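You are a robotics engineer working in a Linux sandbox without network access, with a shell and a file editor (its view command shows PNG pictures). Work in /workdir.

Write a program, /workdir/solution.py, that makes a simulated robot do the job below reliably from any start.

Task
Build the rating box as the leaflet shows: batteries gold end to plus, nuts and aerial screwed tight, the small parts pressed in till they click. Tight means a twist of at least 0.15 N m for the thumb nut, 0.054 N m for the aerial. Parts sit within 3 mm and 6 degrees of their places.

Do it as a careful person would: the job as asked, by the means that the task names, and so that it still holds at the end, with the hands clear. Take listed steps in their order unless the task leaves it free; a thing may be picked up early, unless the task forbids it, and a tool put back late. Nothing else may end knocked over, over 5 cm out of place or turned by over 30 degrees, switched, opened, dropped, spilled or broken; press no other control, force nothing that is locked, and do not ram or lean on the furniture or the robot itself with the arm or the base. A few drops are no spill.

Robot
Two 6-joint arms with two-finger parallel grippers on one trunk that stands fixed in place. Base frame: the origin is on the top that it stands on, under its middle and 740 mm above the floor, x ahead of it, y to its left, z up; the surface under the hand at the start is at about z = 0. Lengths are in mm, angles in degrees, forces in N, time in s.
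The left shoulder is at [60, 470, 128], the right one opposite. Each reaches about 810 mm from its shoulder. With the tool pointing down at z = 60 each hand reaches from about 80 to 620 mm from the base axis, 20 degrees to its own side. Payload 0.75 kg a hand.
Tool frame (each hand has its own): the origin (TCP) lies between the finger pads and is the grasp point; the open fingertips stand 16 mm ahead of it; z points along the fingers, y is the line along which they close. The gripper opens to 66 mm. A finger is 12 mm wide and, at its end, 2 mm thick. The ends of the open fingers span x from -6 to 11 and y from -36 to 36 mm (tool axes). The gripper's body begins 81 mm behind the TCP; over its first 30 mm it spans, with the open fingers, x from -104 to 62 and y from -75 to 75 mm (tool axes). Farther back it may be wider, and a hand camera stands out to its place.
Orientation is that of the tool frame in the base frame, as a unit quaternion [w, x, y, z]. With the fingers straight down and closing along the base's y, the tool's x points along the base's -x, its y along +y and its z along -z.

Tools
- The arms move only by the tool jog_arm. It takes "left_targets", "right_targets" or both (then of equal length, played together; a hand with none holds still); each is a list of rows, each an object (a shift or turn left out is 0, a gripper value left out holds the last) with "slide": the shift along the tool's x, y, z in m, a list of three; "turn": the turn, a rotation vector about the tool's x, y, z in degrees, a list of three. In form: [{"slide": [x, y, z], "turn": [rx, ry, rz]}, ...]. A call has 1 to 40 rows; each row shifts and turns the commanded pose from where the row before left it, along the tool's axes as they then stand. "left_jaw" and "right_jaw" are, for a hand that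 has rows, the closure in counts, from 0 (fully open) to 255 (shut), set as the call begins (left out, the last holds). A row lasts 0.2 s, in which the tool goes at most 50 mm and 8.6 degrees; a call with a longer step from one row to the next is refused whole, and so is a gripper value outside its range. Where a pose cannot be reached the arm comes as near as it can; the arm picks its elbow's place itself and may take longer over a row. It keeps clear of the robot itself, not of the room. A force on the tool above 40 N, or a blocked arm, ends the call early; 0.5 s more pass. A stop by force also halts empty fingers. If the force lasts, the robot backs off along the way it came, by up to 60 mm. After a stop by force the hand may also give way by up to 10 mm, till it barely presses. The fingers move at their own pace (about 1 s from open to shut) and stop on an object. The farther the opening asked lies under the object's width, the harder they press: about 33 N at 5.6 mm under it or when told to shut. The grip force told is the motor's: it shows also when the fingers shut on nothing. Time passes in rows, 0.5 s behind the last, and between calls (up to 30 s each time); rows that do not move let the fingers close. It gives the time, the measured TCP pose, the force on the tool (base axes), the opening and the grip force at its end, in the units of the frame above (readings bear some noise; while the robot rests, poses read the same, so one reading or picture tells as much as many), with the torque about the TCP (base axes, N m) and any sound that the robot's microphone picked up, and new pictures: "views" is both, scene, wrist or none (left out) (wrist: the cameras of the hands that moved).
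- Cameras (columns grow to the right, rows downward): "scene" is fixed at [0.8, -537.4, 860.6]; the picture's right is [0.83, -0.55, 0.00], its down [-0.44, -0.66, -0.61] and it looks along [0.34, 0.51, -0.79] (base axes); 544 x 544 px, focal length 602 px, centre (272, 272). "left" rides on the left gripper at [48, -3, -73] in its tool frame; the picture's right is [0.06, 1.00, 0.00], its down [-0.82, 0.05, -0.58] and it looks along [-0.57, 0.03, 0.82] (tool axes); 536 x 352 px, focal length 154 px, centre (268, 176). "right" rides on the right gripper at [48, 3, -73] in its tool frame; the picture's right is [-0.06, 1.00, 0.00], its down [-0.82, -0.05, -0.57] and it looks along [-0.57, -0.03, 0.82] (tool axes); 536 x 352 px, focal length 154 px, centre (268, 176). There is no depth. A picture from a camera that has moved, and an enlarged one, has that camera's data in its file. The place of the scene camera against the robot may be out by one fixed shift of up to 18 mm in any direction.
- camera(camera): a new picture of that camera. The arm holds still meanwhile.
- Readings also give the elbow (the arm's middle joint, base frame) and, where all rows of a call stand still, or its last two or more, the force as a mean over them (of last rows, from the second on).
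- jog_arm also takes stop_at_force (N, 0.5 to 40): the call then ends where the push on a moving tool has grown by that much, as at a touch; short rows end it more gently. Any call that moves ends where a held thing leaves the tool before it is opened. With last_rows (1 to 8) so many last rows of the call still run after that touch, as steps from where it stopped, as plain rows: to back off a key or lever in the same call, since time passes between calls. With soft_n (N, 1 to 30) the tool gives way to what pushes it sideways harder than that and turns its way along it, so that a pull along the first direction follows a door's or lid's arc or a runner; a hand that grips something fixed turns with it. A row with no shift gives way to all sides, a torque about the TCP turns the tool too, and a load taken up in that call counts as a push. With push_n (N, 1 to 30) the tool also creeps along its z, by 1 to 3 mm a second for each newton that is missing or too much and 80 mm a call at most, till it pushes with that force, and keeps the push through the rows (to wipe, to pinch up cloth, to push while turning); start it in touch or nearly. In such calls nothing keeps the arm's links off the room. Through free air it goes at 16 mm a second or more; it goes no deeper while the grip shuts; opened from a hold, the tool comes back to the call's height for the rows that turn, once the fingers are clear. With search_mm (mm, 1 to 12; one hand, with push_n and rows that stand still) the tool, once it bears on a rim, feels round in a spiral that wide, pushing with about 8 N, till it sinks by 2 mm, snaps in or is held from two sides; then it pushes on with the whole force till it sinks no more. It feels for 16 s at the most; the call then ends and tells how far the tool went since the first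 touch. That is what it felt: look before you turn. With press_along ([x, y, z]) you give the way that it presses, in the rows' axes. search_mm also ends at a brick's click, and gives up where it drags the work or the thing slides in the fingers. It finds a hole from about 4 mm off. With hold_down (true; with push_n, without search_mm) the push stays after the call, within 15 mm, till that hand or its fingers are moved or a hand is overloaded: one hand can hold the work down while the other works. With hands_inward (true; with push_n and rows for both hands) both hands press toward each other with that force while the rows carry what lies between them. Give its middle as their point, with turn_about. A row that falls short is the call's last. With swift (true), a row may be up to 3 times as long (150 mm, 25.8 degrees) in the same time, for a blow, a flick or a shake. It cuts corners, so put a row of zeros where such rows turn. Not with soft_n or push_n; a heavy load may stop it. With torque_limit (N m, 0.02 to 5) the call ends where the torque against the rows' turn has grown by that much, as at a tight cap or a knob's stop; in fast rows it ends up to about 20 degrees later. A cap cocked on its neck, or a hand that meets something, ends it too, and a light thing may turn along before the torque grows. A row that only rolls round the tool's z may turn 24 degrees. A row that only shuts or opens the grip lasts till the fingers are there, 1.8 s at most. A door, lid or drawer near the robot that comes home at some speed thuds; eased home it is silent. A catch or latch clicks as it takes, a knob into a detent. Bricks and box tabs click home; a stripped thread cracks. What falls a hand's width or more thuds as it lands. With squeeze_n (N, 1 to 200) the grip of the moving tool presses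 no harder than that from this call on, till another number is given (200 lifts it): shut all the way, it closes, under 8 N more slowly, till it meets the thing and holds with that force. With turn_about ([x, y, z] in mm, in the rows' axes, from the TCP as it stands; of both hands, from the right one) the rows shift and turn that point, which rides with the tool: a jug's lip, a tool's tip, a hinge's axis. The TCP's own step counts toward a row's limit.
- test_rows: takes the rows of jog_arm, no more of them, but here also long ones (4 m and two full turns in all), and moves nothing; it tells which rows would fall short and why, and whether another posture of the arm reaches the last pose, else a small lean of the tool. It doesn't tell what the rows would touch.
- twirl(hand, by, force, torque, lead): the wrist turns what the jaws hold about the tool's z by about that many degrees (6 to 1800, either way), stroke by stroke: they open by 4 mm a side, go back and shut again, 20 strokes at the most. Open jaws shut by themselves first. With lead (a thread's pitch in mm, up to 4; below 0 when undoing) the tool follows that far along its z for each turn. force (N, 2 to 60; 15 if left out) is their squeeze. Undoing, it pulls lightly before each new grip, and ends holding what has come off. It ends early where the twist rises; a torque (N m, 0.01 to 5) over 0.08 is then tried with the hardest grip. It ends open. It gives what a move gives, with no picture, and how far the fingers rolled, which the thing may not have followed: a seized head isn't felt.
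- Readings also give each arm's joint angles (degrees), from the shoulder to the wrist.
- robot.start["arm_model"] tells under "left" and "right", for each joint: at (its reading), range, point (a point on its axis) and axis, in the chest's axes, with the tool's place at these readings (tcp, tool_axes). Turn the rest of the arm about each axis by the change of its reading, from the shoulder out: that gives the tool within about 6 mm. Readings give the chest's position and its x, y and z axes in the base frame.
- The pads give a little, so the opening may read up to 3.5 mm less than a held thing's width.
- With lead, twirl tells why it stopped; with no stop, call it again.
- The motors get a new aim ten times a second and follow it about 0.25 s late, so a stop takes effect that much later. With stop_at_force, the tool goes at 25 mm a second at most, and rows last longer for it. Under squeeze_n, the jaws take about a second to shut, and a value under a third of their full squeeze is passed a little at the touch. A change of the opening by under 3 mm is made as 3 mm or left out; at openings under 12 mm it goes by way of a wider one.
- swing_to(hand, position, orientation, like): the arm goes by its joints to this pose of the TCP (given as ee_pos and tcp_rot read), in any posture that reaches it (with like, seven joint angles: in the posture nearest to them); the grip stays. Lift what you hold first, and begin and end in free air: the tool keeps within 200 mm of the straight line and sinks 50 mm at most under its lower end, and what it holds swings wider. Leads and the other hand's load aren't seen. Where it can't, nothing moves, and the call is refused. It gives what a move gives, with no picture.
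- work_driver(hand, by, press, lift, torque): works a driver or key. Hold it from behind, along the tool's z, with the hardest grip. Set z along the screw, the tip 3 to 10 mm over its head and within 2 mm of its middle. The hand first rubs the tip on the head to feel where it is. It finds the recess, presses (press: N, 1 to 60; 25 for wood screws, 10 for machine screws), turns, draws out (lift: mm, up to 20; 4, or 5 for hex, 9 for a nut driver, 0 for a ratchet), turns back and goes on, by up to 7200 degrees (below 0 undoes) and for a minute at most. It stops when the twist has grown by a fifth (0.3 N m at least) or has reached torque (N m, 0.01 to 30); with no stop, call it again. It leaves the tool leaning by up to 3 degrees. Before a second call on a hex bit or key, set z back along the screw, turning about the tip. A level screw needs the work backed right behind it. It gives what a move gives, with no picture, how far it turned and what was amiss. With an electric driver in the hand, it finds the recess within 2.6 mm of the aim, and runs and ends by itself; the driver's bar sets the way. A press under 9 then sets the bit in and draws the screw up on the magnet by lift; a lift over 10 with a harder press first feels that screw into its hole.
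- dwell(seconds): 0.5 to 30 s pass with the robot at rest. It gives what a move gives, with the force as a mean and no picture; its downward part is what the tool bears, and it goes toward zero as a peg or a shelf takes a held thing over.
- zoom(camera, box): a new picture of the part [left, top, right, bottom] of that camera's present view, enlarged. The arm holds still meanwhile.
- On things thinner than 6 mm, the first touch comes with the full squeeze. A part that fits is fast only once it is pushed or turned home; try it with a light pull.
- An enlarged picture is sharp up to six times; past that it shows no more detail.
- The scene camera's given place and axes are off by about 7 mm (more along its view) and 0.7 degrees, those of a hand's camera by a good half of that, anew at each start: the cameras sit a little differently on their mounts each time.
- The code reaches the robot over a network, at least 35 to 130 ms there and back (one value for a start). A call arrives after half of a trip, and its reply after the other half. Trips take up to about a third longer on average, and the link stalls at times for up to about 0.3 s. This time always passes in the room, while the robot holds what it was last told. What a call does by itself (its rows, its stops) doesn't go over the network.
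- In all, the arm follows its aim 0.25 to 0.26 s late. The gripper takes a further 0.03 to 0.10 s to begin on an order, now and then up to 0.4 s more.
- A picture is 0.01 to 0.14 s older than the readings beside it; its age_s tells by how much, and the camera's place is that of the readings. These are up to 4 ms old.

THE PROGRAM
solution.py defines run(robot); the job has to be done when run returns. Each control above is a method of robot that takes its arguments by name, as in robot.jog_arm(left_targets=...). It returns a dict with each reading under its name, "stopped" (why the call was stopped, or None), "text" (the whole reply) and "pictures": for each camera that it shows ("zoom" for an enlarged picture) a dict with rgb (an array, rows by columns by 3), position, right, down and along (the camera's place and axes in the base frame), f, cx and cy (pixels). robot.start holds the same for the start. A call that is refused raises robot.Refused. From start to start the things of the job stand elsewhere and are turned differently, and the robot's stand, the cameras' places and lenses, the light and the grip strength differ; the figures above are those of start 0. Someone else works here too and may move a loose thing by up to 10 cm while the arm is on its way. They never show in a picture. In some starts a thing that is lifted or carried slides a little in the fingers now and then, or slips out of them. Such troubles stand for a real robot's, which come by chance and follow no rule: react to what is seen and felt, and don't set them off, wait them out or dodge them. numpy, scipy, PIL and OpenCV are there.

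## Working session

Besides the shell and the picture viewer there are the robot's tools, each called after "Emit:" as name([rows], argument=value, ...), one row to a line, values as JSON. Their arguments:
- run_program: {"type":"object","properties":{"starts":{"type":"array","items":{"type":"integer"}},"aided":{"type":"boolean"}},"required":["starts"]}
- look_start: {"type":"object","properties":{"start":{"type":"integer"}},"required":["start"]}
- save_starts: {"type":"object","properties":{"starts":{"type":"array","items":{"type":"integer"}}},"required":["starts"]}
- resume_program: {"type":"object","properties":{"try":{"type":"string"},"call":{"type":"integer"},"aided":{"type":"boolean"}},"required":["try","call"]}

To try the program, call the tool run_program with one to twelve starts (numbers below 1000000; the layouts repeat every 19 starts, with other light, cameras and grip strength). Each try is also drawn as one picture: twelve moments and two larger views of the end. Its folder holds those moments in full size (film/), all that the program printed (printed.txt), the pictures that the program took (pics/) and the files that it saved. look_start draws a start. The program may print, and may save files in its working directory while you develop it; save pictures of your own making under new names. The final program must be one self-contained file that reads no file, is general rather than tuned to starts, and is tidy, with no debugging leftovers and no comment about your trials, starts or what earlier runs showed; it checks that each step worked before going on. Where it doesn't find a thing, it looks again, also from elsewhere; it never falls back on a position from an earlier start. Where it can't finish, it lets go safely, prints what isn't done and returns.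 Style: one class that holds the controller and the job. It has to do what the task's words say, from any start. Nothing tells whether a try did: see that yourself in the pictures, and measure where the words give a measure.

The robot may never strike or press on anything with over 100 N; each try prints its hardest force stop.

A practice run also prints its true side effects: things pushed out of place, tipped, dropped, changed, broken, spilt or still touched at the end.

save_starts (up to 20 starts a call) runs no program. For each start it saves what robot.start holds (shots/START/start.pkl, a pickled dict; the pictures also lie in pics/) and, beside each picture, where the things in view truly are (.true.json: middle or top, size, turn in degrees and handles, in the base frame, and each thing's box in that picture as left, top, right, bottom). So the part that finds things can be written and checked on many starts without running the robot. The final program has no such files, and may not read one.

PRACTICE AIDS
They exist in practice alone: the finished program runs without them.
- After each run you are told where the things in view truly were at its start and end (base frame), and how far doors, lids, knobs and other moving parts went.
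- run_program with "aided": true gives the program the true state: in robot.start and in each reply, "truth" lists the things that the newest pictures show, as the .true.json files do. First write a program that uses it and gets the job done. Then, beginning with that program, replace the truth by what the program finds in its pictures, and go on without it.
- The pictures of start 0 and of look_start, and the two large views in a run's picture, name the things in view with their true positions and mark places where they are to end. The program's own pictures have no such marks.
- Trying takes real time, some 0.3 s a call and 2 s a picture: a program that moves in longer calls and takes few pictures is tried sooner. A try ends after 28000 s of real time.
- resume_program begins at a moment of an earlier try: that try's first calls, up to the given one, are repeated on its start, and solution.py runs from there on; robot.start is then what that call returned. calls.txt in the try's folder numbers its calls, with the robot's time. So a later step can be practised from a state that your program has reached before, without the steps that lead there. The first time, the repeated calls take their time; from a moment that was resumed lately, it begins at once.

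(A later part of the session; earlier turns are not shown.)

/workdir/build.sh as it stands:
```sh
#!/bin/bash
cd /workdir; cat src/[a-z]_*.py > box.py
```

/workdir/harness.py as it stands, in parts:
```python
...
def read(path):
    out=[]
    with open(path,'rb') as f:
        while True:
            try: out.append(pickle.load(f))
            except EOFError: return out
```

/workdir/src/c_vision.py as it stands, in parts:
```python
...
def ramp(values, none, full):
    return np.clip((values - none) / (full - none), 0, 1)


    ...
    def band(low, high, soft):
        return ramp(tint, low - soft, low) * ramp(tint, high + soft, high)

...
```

View /workdir/v/a.png

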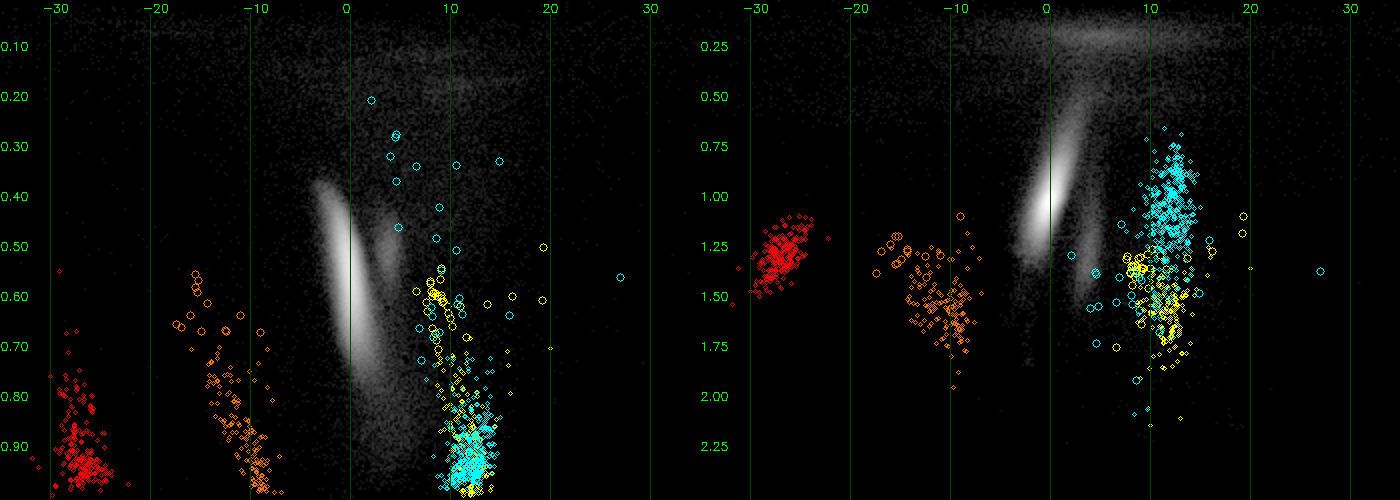

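```bash
cd /workdir; ls; wc -l src/*.py; grep -n "def colour_maps" -A70 src/c_vision.py
```

```text
__pycache__
ba.pkl
ba.py
box.py
build.sh
c1.pkl
c2.pkl
dev
dev.py
fit0.py
geo0.py
harness.py
kd.pkl
kin.py
lg.sh
lib0.py
mont.py
pics
runs
shots
solution.py
src
src_bak5
src_bak6
src_bak7
src_bak8
src_bak9
start0
t1.py
t2.py
t3.py
t4.py
t5.py
t6.py
v
   199 src/a_head.py
   363 src/b_shapes.py
   299 src/c_vision.py
   318 src/d_class.py
   178 src/e_motion.py
   247 src/f_survey.py
   119 src/g_plan.py
   436 src/h_handle.py
   104 src/i_job.py
  2263 total
19:def colour_maps(rgb, free, shaded):
20-    """How well each pixel fits each colour, judged against the wood of the table; shaded says that the hand is close above."""
21-    hue, saturation, value = cv2.split(cv2.cvtColor(rgb / 255, cv2.COLOR_RGB2HSV))
22-    woody = free & (np.abs(hue - 33) < 13) & (saturation > 0.4) & (value > 0.18)
23-    wood_hue, wood_value = 33.0, 0.55
24-    if woody.mean() > 0.03:
25-        wood_hue, wood_value = np.clip(np.median(hue[woody]), 27, 36), np.median(value[woody])
26-    tint, light = wrap(hue - wood_hue), value / wood_value
27-
28-    def band(low, high, soft):
29-        return ramp(tint, low - soft, low) * ramp(tint, high + soft, high)
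30-
31-    lit = ramp(light, 0.12, 0.25)
32-    grey = ramp(saturation, 0.45, 0.3)
33-    vivid = ramp(saturation, 0.62, 0.75) * lit
34-    maps = {
35-        "any": np.full_like(hue, 0.8),
36-        "dark": np.maximum(ramp(light, 0.5, 0.33), grey * ramp(light, 0.85, 0.6)),
37-        "pale": grey * ramp(light, 0.45, 0.7),
38-        "metal": np.maximum(grey * ramp(light, 0.3, 0.5), 0.4),
39-        "red": band(-45, -22, 6) * ramp(saturation, 0.4, 0.6) * lit,
40-        "orange": band(-16, -7 + 3 * shaded, 4) * vivid * ramp(light * (1 + shaded), 0.5, 0.8),
41-        "yellow": band(8, 22, 4) * vivid * ramp(light * (1 + shaded), 0.7, 1.1),
42-        "brass": band(7, 22, 4) * vivid,
43-        "green": band(70, 140, 20) * ramp(saturation, 0.25, 0.45) * lit,
44-        "blue": ramp(np.abs(wrap(hue - 228)), 45, 25) * ramp(saturation, 0.3, 0.5),
45-        "wood": band(-5, 9, 4) * ramp(saturation, 0.22, 0.35) * ramp(light, 0.3, 0.45),
46-    }
47-    return np.array([maps[name] for name in COLOURS], np.float32)
48-
49-
50-def project(picture, points):
51-    """Columns and rows of points in the base frame; far outside for those behind the camera."""
52-    local = carry(inverse(picture.camera), points)
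53-    depth = np.where(local[..., 2:] > 5, local[..., 2:], 1e-3)
54-    return local[..., :2] / depth * picture.focus + picture.centre
55-
56-
57-def rays_through(picture, pixels):
58-    """Directions in the base frame, one mm of depth long."""
59-    return np.column_stack([(pixels - picture.centre) / picture.focus, np.ones(len(pixels))]) @ picture.camera[:3, :3].T
60-
61-
62-def pixel_at(image, pixels):
63-    """Row and column of the nearest pixels, and whether they lie in the picture."""
64-    height, width = image.shape[-2:]
65-    columns, rows = np.moveaxis(np.rint(np.clip(pixels, -9, 9999)).astype(int), -1, 0)
66-    inside = (columns > 1) & (columns < width - 2) & (rows > 1) & (rows < height - 2)
67-    return rows * inside, columns * inside, inside
68-
69-
70-def in_view(picture, points):
71-    rows, columns, inside = pixel_at(picture.free, project(picture, points))
72-    return inside & picture.free[rows, columns]
73-
74-
75-def blot(mask, picture, points, margin):
76-    """Clears the mask where the hull of these points shows."""
77-    hull = cv2.convexHull(np.clip(project(picture, points), -3e4, 3e4).astype(np.int32))
78-    layer = cv2.fillConvexPoly(np.zeros(mask.shape, np.uint8), hull, 1)
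79-    mask &= cv2.polylines(layer, [hull], True, 1, max(1, int(2 * margin))) == 0
80-
81-
82-def displaced(placed, change):
83-    """A pose shifted, and turned about its own origin, along the axes of its parent."""
84-    out = placed.copy()
85-    out[:3, 3] += change[:3]
86-    out[:3, :3] = rotation(change[3:]) @ placed[:3, :3]
87-    return out
88-
89-
```

```bash
cd /workdir; cat dev/col.py; cat dev/sball.py; cat dev/sb.py
```

```text
import os; os.environ['OMP_NUM_THREADS']=os.environ['OPENBLAS_NUM_THREADS']='1'
import sys; sys.path[:0]=['/workdir/dev']
from devbox import *
import glob
cv2.setNumThreads(1)
def pics(f):
    for d in pickle.load(open(f,'rb')):
        rgb=cv2.GaussianBlur(np.array(Image.open(d['file']).convert('RGB'))*np.float32([d['gain'],1,1]),(0,0),.8)
        p=SimpleNamespace(rgb=rgb,camera=d['camera'],focus=d['focus'],centre=d['centre'],free=np.unpackbits(d['free'])[:352*536].reshape(352,536).astype(bool),n=d['n'],poses=d['poses'])
        p.colours=colour_maps(rgb,p.free,False); yield p
def one(f):
    out=[]
    for p in pics(f):
        for kind,W in p.poses:
            if kind in('chassis','hood'): continue
            pat=pattern_in(p,SHAPES[kind],W)
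            if pat is None or not in_view(p,pat.points).all(): continue
            if any(hidden(SHAPES[k],carry(inverse(X),pat.points),carry(inverse(X),p.camera[:3,3])).any() for k,X in p.poses if k in('hood','chassis','aerial') and k!=kind): continue
            own=p.colours[COLOURS.index(OWN_COLOUR[kind])]; sur=np.maximum(p.colours[-1],.7)*(1-own)
            ch,sc=best_change(p,pat,W[:3,3],np.diag([16,16,0,0,0,0.])+1e-6*np.eye(6),sur,np.random.default_rng(0))
            pts=pat.points+ch[:3]; x,y=np.rint(project(p,pts).mean(0)).astype(int)
            crop=lambda im:np.pad(im,((35,35),(35,35),(0,0)))[y:y+70,x:x+70]
            out.append((kind,sc,f[8:-4],p.n,np.vstack([crop(p.rgb.clip(0,255).astype(np.uint8)),crop(np.dstack([(255*own).astype(np.uint8)]*3))])))
    return out
if __name__=='__main__':
    from multiprocessing import Pool
    R=sum(Pool(2).map(one,sorted(glob.glob('/tmp/sd/*.pkl'))),[]); pickle.dump(R,open('/tmp/col.pkl','wb')); rows=[]
    for kind in dict.fromkeys(KINDS[2:]):
        X=sorted([r for r in R if r[0]==kind],key=lambda r:r[1]); best={}
        for r in X: best[r[2]]=r[1]
        print(kind,len(X),'all',np.percentile([r[1] for r in X],[0,2,10,50]).round(2),'best per start',np.percentile(list(best.values()),[0,5,50]).round(2))
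        if kind in sys.argv[1:]:
            seen=set(); T=[]
            for r in X:
                if r[2] not in seen and len(T)<16:
                    seen.add(r[2]); im=Image.fromarray(r[4]); ImageDraw.Draw(im).text((1,128),f'{r[2][9:]}.{r[3]} {r[1]:.2f}',fill=(255,0,0)); T.append(np.array(im))
            rows.append(np.hstack(T))
    if rows: Image.fromarray(np.vstack(rows)).save('/workdir/v/a.png')
import os; os.environ['OMP_NUM_THREADS']=os.environ['OPENBLAS_NUM_THREADS']='1'
import sys; sys.path[:0]=['/workdir/dev']
from sb import *
cv2.setNumThreads(1)
def one(run):
    f=f'/workdir/runs/{run}/calls.pkl'; O={}
    if os.path.exists(f):
        with open(f,'rb') as h: C=[pickle.load(h) for _ in range(11)]
        O={'left':(C[2][2]['left_opening'],C[4][2]['left_opening']),'right':(C[7][2]['right_opening'],C[9][2]['right_opening'])}
    else:
        for h in SIDE:
            for o in (10.3,9.5):
                b=SB(run); b.set_jaws=lambda hh,x,**k: setattr(b.arms[hh],'opening',o if x<20 else 65.9); O[h]=(o,65.9)
                try: b.calibrate(h); break
                except Out: pass
    class V(SB):
        def set_jaws(s,h,o,**k): s.arms[h].opening=O[h][o>20]
        mo=False
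        def make_out(s,*a): s.mo=True; super().make_out(*a); s.mo=False
        def track(s,pic,th,*a):
            r=super().track(pic,th,*a)
            if s.mo: s.notes.append(f'{pic.n}{th.kind[0]}{r or 0:.2f}/{s.err(th.kind,th.pose)[0]:.0f}'+'R'*(abs(s.err(th.kind,th.pose)[1])>90))
            return r
        def sort_out(s,pics,wanted,*a):
            super().sort_out(pics,wanted,*a); m=[t.kind for t in s.things if t.pose is None]
            if m: s.notes.append(f'MISS{len(pics)}:'+','.join(m))
    b=V(run); r=b.go()
    bad=[(t.kind,round(b.err(t.kind,t.pose)[0])) for t in b.known() if b.err(t.kind,t.pose)[0]>18]
    D=[]
    for p in b.recalled(b.pics[4:]):
        for t in b.known(): b.track(p,t,.7) if t.kind in('chassis','hood') else 0
        D.append(dict(file=p.file,gain=b.arms[p.hand].red_gain,camera=p.camera.copy(),focus=p.focus,centre=p.centre,free=np.packbits(p.free),hand=p.hand,n=p.n,poses=[(t.kind,b.where(t)) for t in b.known()]))
    os.makedirs('/tmp/sd',exist_ok=True); pickle.dump(D,open(f'/tmp/sd/{run}.pkl','wb'))
    return f"{run} {r} {' '.join(b.notes)} {bad or ''}"
if __name__=='__main__':
    from multiprocessing import Pool
    runs=sys.argv[1:]
    if not runs:
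        seen={}
        for d in sorted(glob.glob('/workdir/runs/0[5-9]*_start*')):
            if not os.path.exists(d+'/offset') and len(glob.glob(d+'/pics/*zoom.json'))>=16 and d.split('/')[-1]>='051': seen[int(d.split('start')[1])]=d.split('/')[-1]
        seen[-1]='064_start80'; seen[-2]='064_start78'
        runs=[r for k,r in sorted(seen.items()) if os.path.exists('/workdir/shots/'+r.split('start')[1])]
    for l in Pool(2).imap(one,runs): print(l,flush=True)
"""offline survey bench on the pictures of any run"""
import sys; sys.path[:0]=['/workdir/dev','/workdir']
from devbox import *
import glob, json
class Out(Exception): pass
class SB(RatingBox):
    def __init__(s,run):
        n=run.split('start')[1]; f=f'/workdir/runs/{run}/start.pkl'
        S=pickle.load(open(f if os.path.exists(f) else f'/workdir/shots/{n}/start.pkl','rb'))
        super().__init__(SimpleNamespace(start=S,Refused=KeyError)); s.run_=run
        s.shots=[]
        for f in sorted(glob.glob(f'/workdir/runs/{run}/pics/*_zoom.json'),key=lambda f:int(os.path.basename(f).split('_')[0]))[:40]:
            d=json.load(open(f)); d['file']=f[:-4]+'png'; s.shots.append(d)
        s.T={}
        for f in glob.glob(f'/workdir/shots/{n}/pics/*.true.json')+glob.glob(f'/workdir/shots/{int(n)%19}/pics/*.true.json'):
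            d=json.load(open(f)); d=d if isinstance(d,list) else d.get('things',d)
            for t in d: s.T[(kind_of(t['name']),tuple(np.round(t['centre'])))]=t
        s.pics=[]; s.notes=[]
    def travel(s,hand,tool,**k): s.goal=tool
    def park(s,hand): pass
    def set_jaws(s,hand,o,**k): s.arms[hand].opening=9.2 if o<20 else 65.5
    def shoot(s,hand,box=None):
        arm=s.arms[hand]
        for i,d in enumerate(s.shots):
            tool=camera_pose(d)@inverse(arm.given_mount)
            if norm((tool-s.goal)[:3,3])<40 and norm(turn_of(tool@inverse(s.goal)))<16 and abs(d['f']/arm.focus-536/(box[2]-box[0]))<.05: break
        else: raise Out
        s.shots.pop(i); arm.q=joints_at(hand,tool); d['rgb']=np.array(Image.open(d['file']).convert('RGB'))
        p=s.develop(hand,d); p.n=len(s.pics); p.file=d['file']; s.pics.append(p); return p
    def err(s,kind,placed):
        c=middle_of(SHAPES[kind],placed)
        return min([(norm((np.array(t['centre'])-c)[:2]),round(wrap(t['yaw']-heading(placed)))) for (k,_),t in s.T.items() if k==kind],default=(-1,0))
    def go(s):
        try:
            for h in SIDE: s.calibrate(h)
            s.survey(); return 'ok'
        except Out: return 'out'
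        except RuntimeError as e: return str(e)
if __name__=='__main__':
    class V(SB):
        def spot(s,pic,th,*a,**k):
            r=super().spot(pic,th,*a,**k)
            if th.kind in('chassis','hood') and r: print(' ',pic.n,pic.hand,th.kind,[(round(float(a),2),np.round(s.err(th.kind,p)).tolist()) for a,p in r[:3]])
            return r
        def match(s,pic,th,placed,*a):
            r=super().match(pic,th,placed,*a)
            if th.kind in('chassis','hood') and th.pose is not None and r is not None and a[1]==1 and abs(s.err(th.kind,placed)[0])<40 and '-v' in sys.argv: print('     match',pic.n,th.kind,np.round(s.err(th.kind,placed)),round(r.score,2),round(r.share,2),round(getattr(r,'seen',0),2))
            return r
    for run in [a for a in sys.argv[1:] if a[0]!='-']:
        b=V(run); print(run,b.go(),[round(float(a.red_gain),2) for a in b.arms.values()],'missing',[t.kind for t in b.things if t.pose is None])
```

```bash
cd /workdir; cp -r src src_bak10; python - <<'E'
p='src/c_vision.py'
s=open(p).read()
s=s.replace('''    vivid = ramp(saturation, 0.62, 0.75) * lit
''','''    vivid = ramp(saturation, 0.62, 0.75) * lit
    gleaming = ramp(saturation, 0.42, 0.54) * ramp(light, 0.95, 1.15)
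''')
s=s.replace('''"orange": band(-16, -7 + 3 * shaded, 4) * vivid * ramp(light * (1 + shaded), 0.5, 0.8),''','''"orange": np.maximum(band(-16, -7 + 3 * shaded, 4) * vivid * ramp(light * (1 + shaded), 0.5, 0.8), band(-17, -9, 3) * gleaming),''')
s=s.replace('''"yellow": band(8, 22, 4) * vivid * ramp(light * (1 + shaded), 0.7, 1.1),''','''"yellow": np.maximum(band(8, 22, 4) * vivid * ramp(light * (1 + shaded), 0.7, 1.1), band(8, 22, 2.5) * gleaming),''')
open(p,'w').write(s)
E
awk '{ if (length($0)>140) print FILENAME": "FNR": "length($0) }' src/*.py | head; ./build.sh; time python dev/col.py orange yellow
```

```text
src/b_shapes.py: 284: 151
src/b_shapes.py: 334: 145
src/d_class.py: 274: 142
src/f_survey.py: 81: 150
src/f_survey.py: 101: 147
src/f_survey.py: 170: 147
src/f_survey.py: 189: 141
src/h_handle.py: 79: 144
src/h_handle.py: 170: 142
board 140 all [0.78 0.85 0.9  0.92] best per start [0.78 0.89 0.93]
battery 313 all [0.51 0.56 0.64 0.73] best per start [0.68 0.71 0.8 ]
radio 171 all [0.66 0.7  0.72 0.76] best per start [0.7  0.72 0.78]
buzzer 185 all [0.79 0.86 0.91 0.94] best per start [0.9  0.92 0.95]
nut 394 all [0.45 0.49 0.78 0.91] best per start [0.9  0.91 0.94]
red 209 all [0.85 0.87 0.89 0.92] best per start [0.89 0.91 0.93]
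orange 146 all [0.81 0.84 0.87 0.91] best per start [0.86 0.88 0.92]
yellow 187 all [0.76 0.85 0.91 0.94] best per start [0.88 0.92 0.95]
green 166 all [0.79 0.83 0.89 0.92] best per start [0.89 0.9  0.93]
blue 174 all [0.74 0.86 0.89 0.92] best per start [0.86 0.9  0.93]
knob 179 all [0.84 0.87 0.89 0.93] best per start [0.89 0.9  0.94]
lens 198 all [0.71 0.77 0.84 0.88] best per start [0.81 0.87 0.91]
aerial 157 all [0.77 0.79 0.81 0.88] best per start [0.77 0.8  0.9 ]
real	0m42.855s
user	1m22.508s
sys	0m0.820s
```

```bash
cd /workdir; cat src/a_head.py src/d_class.py
```

```text
"""Builds the rating box with two soft arms, guided by the cameras on the hands."""
import functools
import itertools
import math
from types import SimpleNamespace

import cv2
import numpy as np
from scipy.linalg import block_diag
from scipy.spatial.transform import Rotation

# Lengths are in mm, angles in degrees, forces in N. Poses are 4 x 4 matrices.

# ---------------------------------------------------------------- poses


def rotation(vector):
    """The rotation matrix of a rotation vector."""
    return cv2.Rodrigues(np.radians(np.asarray(vector, float)))[0]


def turn_of(matrix):
    """The rotation vector of a rotation matrix or pose."""
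    return Rotation.from_matrix(matrix[:3, :3]).as_rotvec(degrees=True)


def pose(x=0.0, y=0.0, z=0.0, rx=0.0, ry=0.0, rz=0.0):
    """A shift together with a rotation vector."""
    out = np.eye(4)
    out[:3, :3] = rotation((rx, ry, rz))
    out[:3, 3] = x, y, z
    return out


def twist_of(matrix):
    """The six numbers that pose() makes this pose from."""
    return np.concatenate([matrix[:3, 3], turn_of(matrix)])


def inverse(matrix):
    out = np.eye(4)
    out[:3, :3] = matrix[:3, :3].T
    out[:3, 3] = -out[:3, :3] @ matrix[:3, 3]
    return out


def carry(matrix, points):
    return np.asarray(points, float) @ matrix[:3, :3].T + matrix[:3, 3]


def shifted(matrix, x=0.0, y=0.0, z=0.0):
    """The pose moved along the base axes."""
    return pose(x, y, z) @ matrix


def heading(matrix):
    return math.degrees(math.atan2(matrix[1, 0], matrix[0, 0]))


def wrap(angle):
    return (angle + 180.0) % 360.0 - 180.0


def norm(vector):
    return float(np.linalg.norm(vector))


def cheapest(options):
    """The option with the lowest cost, which is the first item of each."""
    return min(options, key=lambda option: option[0], default=(math.inf,))


def pointing_down(x, y, z, yaw=0.0, pitch=0.0):
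    """A tool pose with the fingers down; pitch leans it about the closing axis."""
    return pose(x, y, z, rz=yaw) @ pose(ry=180.0 + pitch)


# ---------------------------------------------------------------- the arms

SIDE = {"left": 1.0, "right": -1.0}
OTHER = {"left": "right", "right": "left"}
SHOULDER = {"left": np.array([60.0, 470.0, 128.0]), "right": np.array([60.0, -470.0, 128.0])}
UPPER_ARM = (59.55, 300.0)
FOREARM = 300.0
WRIST_TO_TCP = 199.7
JOINT_LOW = np.array([-170.0, -100.0, 20.0, -170.0, -100.0, -168.0])
JOINT_HIGH = np.array([170.0, 67.0, 172.0, 170.0, 122.0, 168.0])
FRICTION = np.array([0.35, 0.68, 0.33, 0.12, 0.12, 0.38])  # lag of a moving joint behind its aim
SAG = np.array([0.0, 0.13, 0.08, 1.0, 1.5, 0.0])  # degrees for each N m of weight
GIVE = np.array([0.75, 0.17, 0.28, 0.75, 0.6, 1.0])  # degrees for each N m that a push adds
FULL_OPENING = 66.0
FINGERTIP = 16.0


def arm_frames(hand, q):
    """The tool's pose at these joint angles, and a point and the direction of each axis."""
    side = SIDE[hand]
    shoulder = SHOULDER[hand]
    waist = rotation((0, 0, -side * q[0]))
    elbow = shoulder + waist @ rotation((0, q[1], 0)) @ (UPPER_ARM[0], 0, UPPER_ARM[1])
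    forearm = waist @ rotation((0, q[1] + q[2] - 90, 0))
    wrist = elbow + FOREARM * forearm[:, 0]
    rolled = forearm @ rotation((-side * q[3], 0, 0))
    palm = rolled @ rotation((0, q[4], 0)) @ rotation((-side * q[5], 0, 0))
    tool = np.eye(4)
    tool[:3, :3] = palm[:, ::-1] * (-1, 1, 1)
    tool[:3, 3] = wrist + WRIST_TO_TCP * palm[:, 0]
    points = np.array([shoulder, shoulder, elbow, wrist, wrist, wrist])
    axes = np.array([(0, 0, -side), waist[:, 1], waist[:, 1], -side * forearm[:, 0],
                     rolled[:, 1], -side * palm[:, 0]])
    return tool, points, axes


def tool_at(hand, q):
    return arm_frames(hand, q)[0]


def joints_at(hand, tool, near=None):
    """The elbow-up joint angles for a tool pose, or None if it is too far."""
    side = SIDE[hand]
    x, y, z = tool[:3, 3] - WRIST_TO_TCP * tool[:3, 2] - SHOULDER[hand]
    upper = math.hypot(*UPPER_ARM)
    span = math.sqrt(x * x + y * y + z * z)
    if not 20.0 < span < upper + FOREARM:
        return None
    lift = math.atan2(z, math.hypot(x, y))
    at_shoulder = math.acos((upper ** 2 + span ** 2 - FOREARM ** 2) / (2 * upper * span))
    at_wrist = math.acos((FOREARM ** 2 + span ** 2 - upper ** 2) / (2 * FOREARM * span))
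    q1 = -side * math.degrees(math.atan2(y, x))
    q2 = math.degrees(math.atan2(UPPER_ARM[1], UPPER_ARM[0]) - lift - at_shoulder)
    q3 = math.degrees(at_wrist - lift) + 90 - q2
    forearm = rotation((0, 0, -side * q1)) @ rotation((0, q2 + q3 - 90, 0))
    palm = forearm.T @ (tool[:3, 2::-1] * (1, 1, -1))
    q4 = -side * math.degrees(math.atan2(palm[1, 0], -palm[2, 0]))
    q5 = math.degrees(math.acos(np.clip(palm[0, 0], -1, 1)))
    q6 = -side * math.degrees(math.atan2(palm[0, 1], palm[0, 2]))
    q = np.array([q1, q2, q3, q4, q5, q6])
    if near is not None:
        flipped = np.array([q1, q2, q3, wrap(q4 + 180), -q5, wrap(q6 + 180)])
        q = min((q, flipped), key=lambda option: norm(wrap(option - near)))
        q = near + wrap(q - near)
    return q


def weight_torques(hand, q):
    """What the arm's own weight puts on each joint, in N m."""
    tool, points, axes = arm_frames(hand, q)
    masses = ((0.8, 0.3 * points[1] + 0.7 * points[2], 2), (0.75, 0.45 * points[2] + 0.55 * points[3], 3),
              (0.9, carry(tool, (-15, 0, -105)), 6))
    torques = np.zeros(6)
    for mass, centre, joints in masses:
        arms = (centre - points[:joints]) / 1000
        torques[:joints] += 9.81 * mass * (arms[:, 0] * axes[:joints, 1] - arms[:, 1] * axes[:joints, 0])
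    return torques


def joint_effects(hand, q):
    """How the tool shifts and turns, in base axes, for a degree at each joint."""
    tool, points, axes = arm_frames(hand, q)
    return np.vstack([np.radians(np.cross(axes, tool[:3, 3] - points)).T, axes.T])


def read_joints(hand, reply):
    """The joint angles that agree best with the rounded readings of joints and tool."""
    q = np.delete(np.array(reply[hand + "_joint angles"], float), 2)
    w, x, y, z = reply[hand + "_tcp_rot"]
    tool = tool_at(hand, q)
    turn = turn_of(Rotation.from_quat([x, y, z, w]).as_matrix() @ tool[:3, :3].T)
    miss = np.concatenate([reply[hand + "_ee_pos"] - tool[:3, 3], turn])
    weights = np.array([0.5, 0.5, 0.5, 0.9, 0.9, 0.9])
    effects = joint_effects(hand, q) * weights[:, None]
    return q + np.linalg.solve(effects.T @ effects + np.eye(6), effects.T @ (miss * weights))


def levered(effects, offset):
    """Shifts and turns of a frame, as they show at a point this far from its origin."""
    return np.vstack([effects[:3] + np.radians(np.cross(effects[3:].T, offset)).T, effects[3:]])


def rows_between(hand, start, end, pace):
    """The rows of jog_arm that lead straight from one set of joint angles to another."""
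    count = 1
    while True:
        tools = [tool_at(hand, q) for q in np.linspace(start, end, count + 1)]
        steps = np.array([twist_of(inverse(one) @ two) for one, two in zip(tools, tools[1:])])
        excess = max(np.linalg.norm(steps[:, :3], axis=1).max() / pace, np.linalg.norm(steps[:, 3:], axis=1).max() / 8.3)
        if excess <= 1:
            return [{"slide": (step[:3] / 1000).tolist(), "turn": step[3:].tolist()} for step in steps]
        count = math.ceil(count * excess)


def jaw_counts(opening):
    return int(np.clip(255 * (1 - opening / FULL_OPENING), 0, 255))


def camera_pose(shot):
    out = pose(*shot["position"])
    out[:3, :3] = Rotation.from_matrix(np.array([shot["right"], shot["down"], shot["along"]], float).T).as_matrix()
    return out


# ---------------------------------------------------------------- the controller and the job

JOINT_ERROR = (0.4, 0.4, 0.4, 2.5, 2.5, 2.5)
JOINT_PLAY = np.array([0.08, 0.12, 0.12, 0.6, 0.6, 0.4])
JOINT_GIVE = (0.0, 0.08, 0.12, 1.2, 1.2, 0.0)
BASE_ERROR = (4.0, 4.0, 2.5)
MOUNT_ERROR = (3.5, 3.0, 4.5, 0.3, 0.3, 0.3)
JUST_SET = (0.5, 0.5, 2.0, 2.0, 2.0, 1.0)  # how far from its seat a small part may be when it is let go
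LYING_LOOSE = (1, 1, 1, 2, 2, 2)  # how far a part that lies loose on the box may be from where it was measured
LYING_FLAT, LYING_ANYHOW = (8, 8, 0.7, 1.5, 1.5, 5), (8, 8, 7, 10, 10, 10)  # how far a stray thing may be from a guess
STANDOFF = 42.0  # above a grip, where the hand stops to look
JAW_SLACK = 12.0
STOPOVER_COST = 4.0
FINGER_BOX = [134, 100, 402, 276]
OVERVIEW_BOX = [148, 0, 388, 158]
VIEWS = (  # x, y to the hand's own side, yaw, pitch; the second round looks behind the tall things
    ((250, 120, 0, 0), (310, 120, 0, -25), (310, 370, 0, -25), (250, 370, 0, 0), (190, 300, 0, 10), (160, 120, 0, 10)),
    ((400, 330, -90, -10), (420, 200, -90, -25), (420, 400, -45, -20), (280, 250, -90, -10), (180, 230, -90, -10), (230, 330, 90, 0)))


class RatingBox:
    """Keeps one joint estimate of the arms' errors and the things' poses, and does the job with it."""

    def __init__(self, robot):
        self.robot = robot
        self.covariance = np.zeros((0, 0))
        self.arms = {hand: self.new_arm(hand) for hand in SIDE}
        self.things = [self.new_thing(kind) for kind in KINDS]
        self.chassis, self.hood, self.board = self.things[:3]
        self.fixtures = [(SHAPES["mast"], pose())] + [(SHAPES["arm base"], pose(*at[:2])) for at in SHOULDER.values()]
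        self.clutter = np.ones(GRID_SIZE, bool)
        self.begun, self.rehearsal = [], None
        self.clicked = self.box_adrift = False

    def new_slot(self, deviations):
        first = len(self.covariance)
        self.covariance = block_diag(self.covariance, np.diag(np.square(deviations)))
        return slice(first, len(self.covariance))

    def new_thing(self, kind):
        return SimpleNamespace(kind=kind, shape=SHAPES[kind], parent=None, pose=None, slot=self.new_slot(np.zeros(6)),
                               last_pose=pose(x=300), fell=False, lay=pose(), decoys=[], attempts=[], cover=[],
                               fitted=False, seen_from=None)

    def new_arm(self, hand):
        start = self.robot.start
        q = read_joints(hand, start)
        mount = inverse(tool_at(hand, q)) @ camera_pose(start["pictures"][hand])
        return SimpleNamespace(
            q=q, aim=q - SAG * weight_torques(hand, q), lead=np.zeros(6), opening=start[hand + "_opening"],
            force=np.zeros(3), torque=np.zeros(3), load=None, errors=np.zeros(21), given_mount=mount, seen_at=q, red_gain=1.0,
            focus=start["pictures"][hand]["f"], size=np.array(start["pictures"][hand]["rgb"].shape[1::-1]),
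            slot=self.new_slot(np.concatenate([JOINT_ERROR, JOINT_PLAY, JOINT_GIVE, BASE_ERROR])),
            camera=SimpleNamespace(parent=hand, pose=mount, slot=self.new_slot(MOUNT_ERROR)))

    # ------------------------------------------------------------ the estimate

    def bend(self, hand, q):
        """How far the joints truly are from these readings."""
        errors = self.arms[hand].errors
        return errors[:6] + errors[6:12] + errors[12:18] * weight_torques(hand, q)

    def locate(self, frame):
        """The true pose of a hand, camera or thing, and how it moves with each estimated error."""
        effects = np.zeros((6, len(self.covariance)))
        if frame is None:
            return np.eye(4), effects
        if isinstance(frame, str):
            arm = self.arms[frame]
            q = arm.q + self.bend(frame, arm.q)
            joints = joint_effects(frame, q)
            effects[:, arm.slot] = np.hstack([joints, joints, joints * weight_torques(frame, arm.q), np.eye(6, 3)])
            return shifted(tool_at(frame, q), *arm.errors[18:]), effects
        parent, effects = self.locate(frame.parent)
        placed = parent @ frame.pose
        effects = levered(effects, placed[:3, 3] - parent[:3, 3])
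        effects[:, frame.slot] += np.kron(np.eye(2), parent[:3, :3])
        return placed, effects

    def where(self, frame):
        return self.locate(frame)[0]

    def holder(self, thing):
        return thing.parent if isinstance(thing.parent, str) else None

    def root(self, thing):
        """The thing at the bottom of the assembly that this one belongs to."""
        return thing if thing.parent is None or self.holder(thing) else self.root(thing.parent)

    def known(self):
        return [thing for thing in self.things if self.root(thing).pose is not None]

    def put(self, thing, parent, placed, deviations):
        """Starts a new estimate of a thing's pose in its parent's frame."""
        thing.parent, thing.pose = parent, placed
        self.pin(thing.slot)
        self.loosen(thing, deviations)

    def pin(self, slot):
        self.covariance[slot] = 0
        self.covariance[:, slot] = 0

    def loosen(self, thing, deviations, pivot=(0, 0, 0)):
        """Allows for a thing having shifted, and turned about this point of it."""
        changes = levered(np.diag(deviations), thing.pose[:3, :3] @ np.negative(pivot))
        self.covariance[thing.slot, thing.slot] += changes @ changes.T

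    def rattle(self, hand, kept):
        """Forgets all but this share of where the joints lie within their play."""
        arm = self.arms[hand]
        play = slice(arm.slot.start + 6, arm.slot.start + 12)
        arm.errors[6:12] *= kept
        self.covariance[play] *= kept
        self.covariance[:, play] *= kept
        self.covariance[play, play] += np.diag((1 - kept ** 2) * JOINT_PLAY ** 2)

    def snapshot(self):
        frames = self.known() + [arm.camera for arm in self.arms.values()]
        return self.covariance.copy(), [(frame, frame.pose) for frame in frames], [arm.errors.copy() for arm in self.arms.values()]

    def restore(self, snapshot):
        covariance, frames, errors = snapshot
        self.covariance = covariance.copy()
        for frame, placed in frames:
            if frame.pose is not None:
                frame.pose = placed
        for arm, each in zip(self.arms.values(), errors):
            arm.errors = each.copy()

    def against_camera(self, picture, frame):
        """A frame's pose, and its movement relative to the picture's camera for each estimated error."""
        picture.camera, camera_effects = self.locate(self.arms[picture.hand].camera)
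        placed, effects = self.locate(frame)
        return placed, effects - levered(camera_effects, placed[:3, 3] - picture.camera[:3, 3])

    def absorb(self, effects, fit, floor, final=True):
        """Takes an edge fit into the estimate; floor is the covariance that no fit gets below."""
        damping = np.linalg.inv(np.eye(6) + fit.certainty @ floor)
        certainty, evidence = damping @ fit.certainty, damping @ fit.evidence
        shared = self.covariance @ effects.T
        gain = shared @ np.linalg.inv(np.eye(6) + certainty @ effects @ shared)
        change = gain @ evidence
        for arm in self.arms.values():
            arm.errors += change[arm.slot]
        for frame in self.known() + [arm.camera for arm in self.arms.values()]:
            frame.pose = displaced(frame.pose, change[frame.slot])
        if final:
            covariance = self.covariance - gain @ certainty @ shared.T
            self.covariance = (covariance + covariance.T) / 2

    # ------------------------------------------------------------ seeing

    def develop(self, hand, shot):
        """Turns a hand camera's shot into a picture to measure in."""
        arm = self.arms[hand]
        self.rattle(hand, math.exp(-norm(arm.q - arm.seen_at) / 150 - 0.002))
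        arm.seen_at = arm.q
        rgb = cv2.GaussianBlur(shot["rgb"] * np.float32([arm.red_gain, 1, 1]), (0, 0), 0.8)
        picture = SimpleNamespace(hand=hand, rgb=rgb, focus=shot["f"], centre=np.array([shot["cx"], shot["cy"]]) - 0.5,
                                  q=arm.q, camera=arm.camera.pose, free=np.ones(rgb.shape[:2], bool))
        for side in (-1, 1):
            blot(picture.free, picture, finger_slices(arm.opening, side, (16, -44)), 1 + picture.focus / 150)
            blot(picture.free, picture, finger_root(arm.opening, side), 4)
        picture.camera = self.where(arm.camera)
        picture.colours = colour_maps(rgb, picture.free, picture.camera[2, 3] < 250)
        return picture

    def measure_mount(self, pictures):
        """Finds where a camera sits on its hand, from pictures of the fingers wide open and nearly shut."""
        camera = self.arms[pictures[0][0].hand].camera
        shifts = np.mgrid[-14:14.1:1.4, -11.2:11.3:1.4, -16.8:16.9:1.4].reshape(3, -1).T
        contrast = 0
        for picture, opening in pictures:
            picture.camera, picture.free[:] = camera.pose, True
            lines = finger_edges(opening)[::2]
            normals = edge_offsets(picture, lines[:, :3], lines[:, 3:6], 1)[0]
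            normals *= np.sign(((project(picture, lines[:, :3]) - project(picture, finger_core(lines, opening))) * normals)
                               .sum(1, keepdims=True))
            pixels = project(picture, lines[:, :3] - shifts[:, None])
            light = np.log(picture.rgb.mean(2) + 10)
            outside, inside = (light[pixel_at(light, pixels + 4 * way * normals)[:2]] for way in (1, -1))
            contrast = contrast + np.clip(outside - inside, -0.5, 0.5).mean(1)
        self.put(camera, camera.parent, shifted(camera.pose, *shifts[contrast.argmax()]), MOUNT_ERROR)
        shares = []
        for reach, (picture, opening) in zip((5, 5, 2, 2), pictures[:1] * 3 + pictures[1:]):
            tool, effects = self.against_camera(picture, picture.hand)
            fit = fit_edges(picture, placed_edges(tool, finger_edges(opening)), tool[:3, 3],
                            effects @ self.covariance @ effects.T, np.zeros(6), np.linspace(reach, 1.8, 4))
            self.absorb(effects, fit, np.diag(np.square([0.08, 0.08, 0.08, 0.15, 0.15, 0.15])), final=reach == 2)
            shares.append(fit.share)
        return min(shares[-2:]) > 0.7

    def blocked(self, picture, points, thing, placed):
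        """Which of these points on a thing in this pose lie behind another thing, or behind the other hand's fingers."""
        eye = picture.camera[:3, 3]
        covered = np.zeros(len(points), bool)
        pixels = project(picture, points)
        others = [other for other in self.known() if other is not thing and not (thing.fitted and other is thing.parent)]
        for shape, at in [(other.shape, self.where(other)) for other in others] + [(thing.cover, placed)]:
            if shape:
                box = project(picture, carry(at, corners(*bounds(shape))))
                if (box.max(0) > pixels.min(0)).all() and (box.min(0) < pixels.max(0)).all():
                    covered |= hidden(shape, carry(inverse(at), points), carry(inverse(at), eye))
        return covered

    def surround(self, picture, thing):
        """How well each pixel would do as the ground round a thing."""
        own = picture.colours[COLOURS.index(OWN_COLOUR[thing.kind])]
        blends_in = thing.parent is self.hood and OWN_COLOUR[thing.kind] == OWN_COLOUR["hood"]
        return np.maximum(picture.colours[-1], 0.7) * (1 - own * (not blends_in))

    def edges_of(self, picture, thing, placed, change):
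        """The edges of a thing that the picture would show after this displacement, at its pose before it."""
        moved = displaced(placed, change)
        eye = picture.camera[:3, 3]
        edges = outline(thing.shape, carry(inverse(moved), eye), min(4.0 * norm(placed[:3, 3] - eye) / picture.focus, 3.0))
        edges = edges[in_view(picture, carry(moved, edges[:, :3]))]
        if len(edges):
            edges = edges[~self.blocked(picture, carry(moved, edges[:, :3]), thing, moved)]
        return placed_edges(placed, edges)

    def match(self, picture, thing, placed, spread, tries, least):
        """Looks for a thing near a pose, by its colours and then its edges.

        Gives None if less than this share of it is in view, and else the best fit, with a score for its colours.
        """
        pattern = pattern_in(picture, thing.shape, placed)
        if pattern is None:
            return None
        clear = ~self.blocked(picture, pattern.points, thing, placed)
        if pattern.weights[clear & in_view(picture, pattern.points)].sum() < least:
            return None
        pattern = SimpleNamespace(points=pattern.points[clear], colours=pattern.colours[clear],
                                  weights=pattern.weights[clear] / pattern.weights[clear].sum())
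        origin, surround, chance = placed[:3, 3], self.surround(picture, thing), np.random.default_rng(0)
        reach = np.clip(2.0 * picture.focus / norm(origin - picture.camera[:3, 3]), 3, 10)
        scale = root_of(spread)
        best = SimpleNamespace(merit=-1.0, score=0.0, share=0.0)
        for attempt in range(tries):
            if attempt % 4 == 0:
                start, score = best_change(picture, pattern, origin, spread, surround, chance)
                edges = self.edges_of(picture, thing, placed, start)
            else:
                start = (attempt > 1) * (best.change + scale @ chance.normal(0, 0.4, 6))
            if (score < (0.5 if tries > 1 else 0.56) and not self.holder(thing)) or len(edges) < 12:
                return best
            fit = fit_edges(picture, edges, origin, spread, start, np.linspace(reach * (1 - attempt % 2 / 2) + 0.5, 1.8, 5))
            points = carry(displaced(placed, fit.change) @ inverse(placed), pattern.points)
            fit.seen = pattern.weights @ in_view(picture, points)
            fit.score = 0.5 + (likeness(picture, pattern, points, surround) - 0.5) / max(fit.seen, 0.3)
            fit.merit = fit.score + fit.share - 0.004 * norm(np.linalg.pinv(scale, 1e-4) @ fit.change) ** 2
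            best = max(best, fit, key=lambda each: each.merit)
        edges = self.edges_of(picture, thing, placed, best.change)
        if len(edges) >= 12:
            vars(best).update(vars(fit_edges(picture, edges, origin, spread, best.change, (2.5, 1.8, 1.8))))
        return best

    def track(self, picture, thing, least=0.3):
        """Measures a thing that should be in the picture.

        Gives the share of its edges that fit, 0 if it is not there, or None if too little of it shows.
        """
        before = self.snapshot()
        for last in (False, True):
            placed, effects = self.against_camera(picture, thing)
            fit = self.match(picture, thing, placed, effects @ self.covariance @ effects.T, 16, least)
            if fit is None or fit.share < (0.42 if fit.score > 0.6 else 0.6 if self.holder(thing) else 0.78):
                self.restore(before)
                return fit and 0.0
            sight = placed[:3, 3] - picture.camera[:3, 3]
            floor = np.diag(np.square([0.12] * 3 + [math.degrees(0.35 / fit.extent) + 0.03] * 3))
            floor[:3, :3] += np.outer(sight, sight) * (0.5 * norm(sight) / picture.focus / fit.extent + (0.15 if thing.cover else 0.006)) ** 2
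            final = last or (norm(fit.change[:3]) < 5 and norm(fit.change[3:]) < 2)
            self.absorb(effects, fit, floor, final)
            if final:
                picture.camera = self.where(self.arms[picture.hand].camera)
                return fit.share

    def open_table(self, picture, but=None):
        """The pixels that neither the robot nor a known thing covers."""
        allowed = picture.free.copy()
        for shape, placed in self.fixtures + [(thing.shape, self.where(thing)) for thing in self.known() if thing is not but]:
            for solid in shape[:3]:
                top = min(solid.high[2], max(picture.camera[2, 3] - 120, 60))
                blot(allowed, picture, carry(placed, rim_points(solid, top)), 0)
        return allowed

    def levels(self, picture):
        """The heights at which a stray thing may lie, each with the pixels that would show it there."""
        found = [(0.0, self.open_table(picture))]
        for base in [self.hood] if self.hood.fitted else [self.hood, self.chassis] + [self.board] * self.board.fitted:
            if self.root(base).pose is not None and not self.holder(base):
                top = carry(self.where(base), corners(base.shape[0].low, base.shape[0].high)[1::2])
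                beside = picture.free.copy()
                blot(beside, picture, top + (0, 0, 10), 0)
                found.append((top[:, 2].mean(), picture.free & ~beside))
        return found

    def spot(self, picture, thing, rests, allowed, tries=1):
        """Where on the table the picture may show this thing: (score, pose), the best first."""
        found = []
        for rest in rests:
            for guess, deviations in table_guesses(picture, thing.kind, rest, allowed, self.surround(picture, thing)):
                self.put(thing, None, guess, (300, 300, 0, 0, 0, 0))
                effects = self.against_camera(picture, thing)[1]
                spread = effects @ self.covariance @ effects.T
                sideways = np.eye(6)[[0, 1, 5]]
                spread -= spread @ sideways.T @ np.linalg.solve(sideways @ spread @ sideways.T + 1e-3 * np.eye(3), sideways @ spread)
                spread += np.diag(np.square(deviations))
                fit = self.match(picture, thing, guess, spread, tries, 0.35)
                if fit is not None and fit.score > 0.6:
                    flat = displaced(guess, fit.change * (1, 1, 0, 0, 0, 1))
                    edges = 0.3 if tries == 1 else 0.6
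                    found.append((((1 - edges) * fit.score + edges * fit.share) * (0.9 + 0.1 * fit.seen), flat))
                thing.pose = None
        return sorted(found, key=lambda each: -each[0])
```

```bash
cd /workdir; time python dev/sball.py 064_start78 065_start78 052_start22 052_start31 064_start87 064_start80 2>&1 | cut -c1-260
```

```text
064_start78 ok 4c0.85/7 5h0.97/5 
065_start78 ok 4c0.83/6 5h0.98/4 
052_start22 ok 4c0.93/10 5h0.95/11 MISS12:battery 
052_start31 ok 4c0.66/89 4c0.76/153R 5c0.92/16 5h0.99/20 
064_start87 out 4c0.80/12 [('chassis', 33)]
064_start80 ok 4c0.89/0 5h0.95/8 
real	1m20.557s
user	2m15.898s
sys	0m2.476s
```

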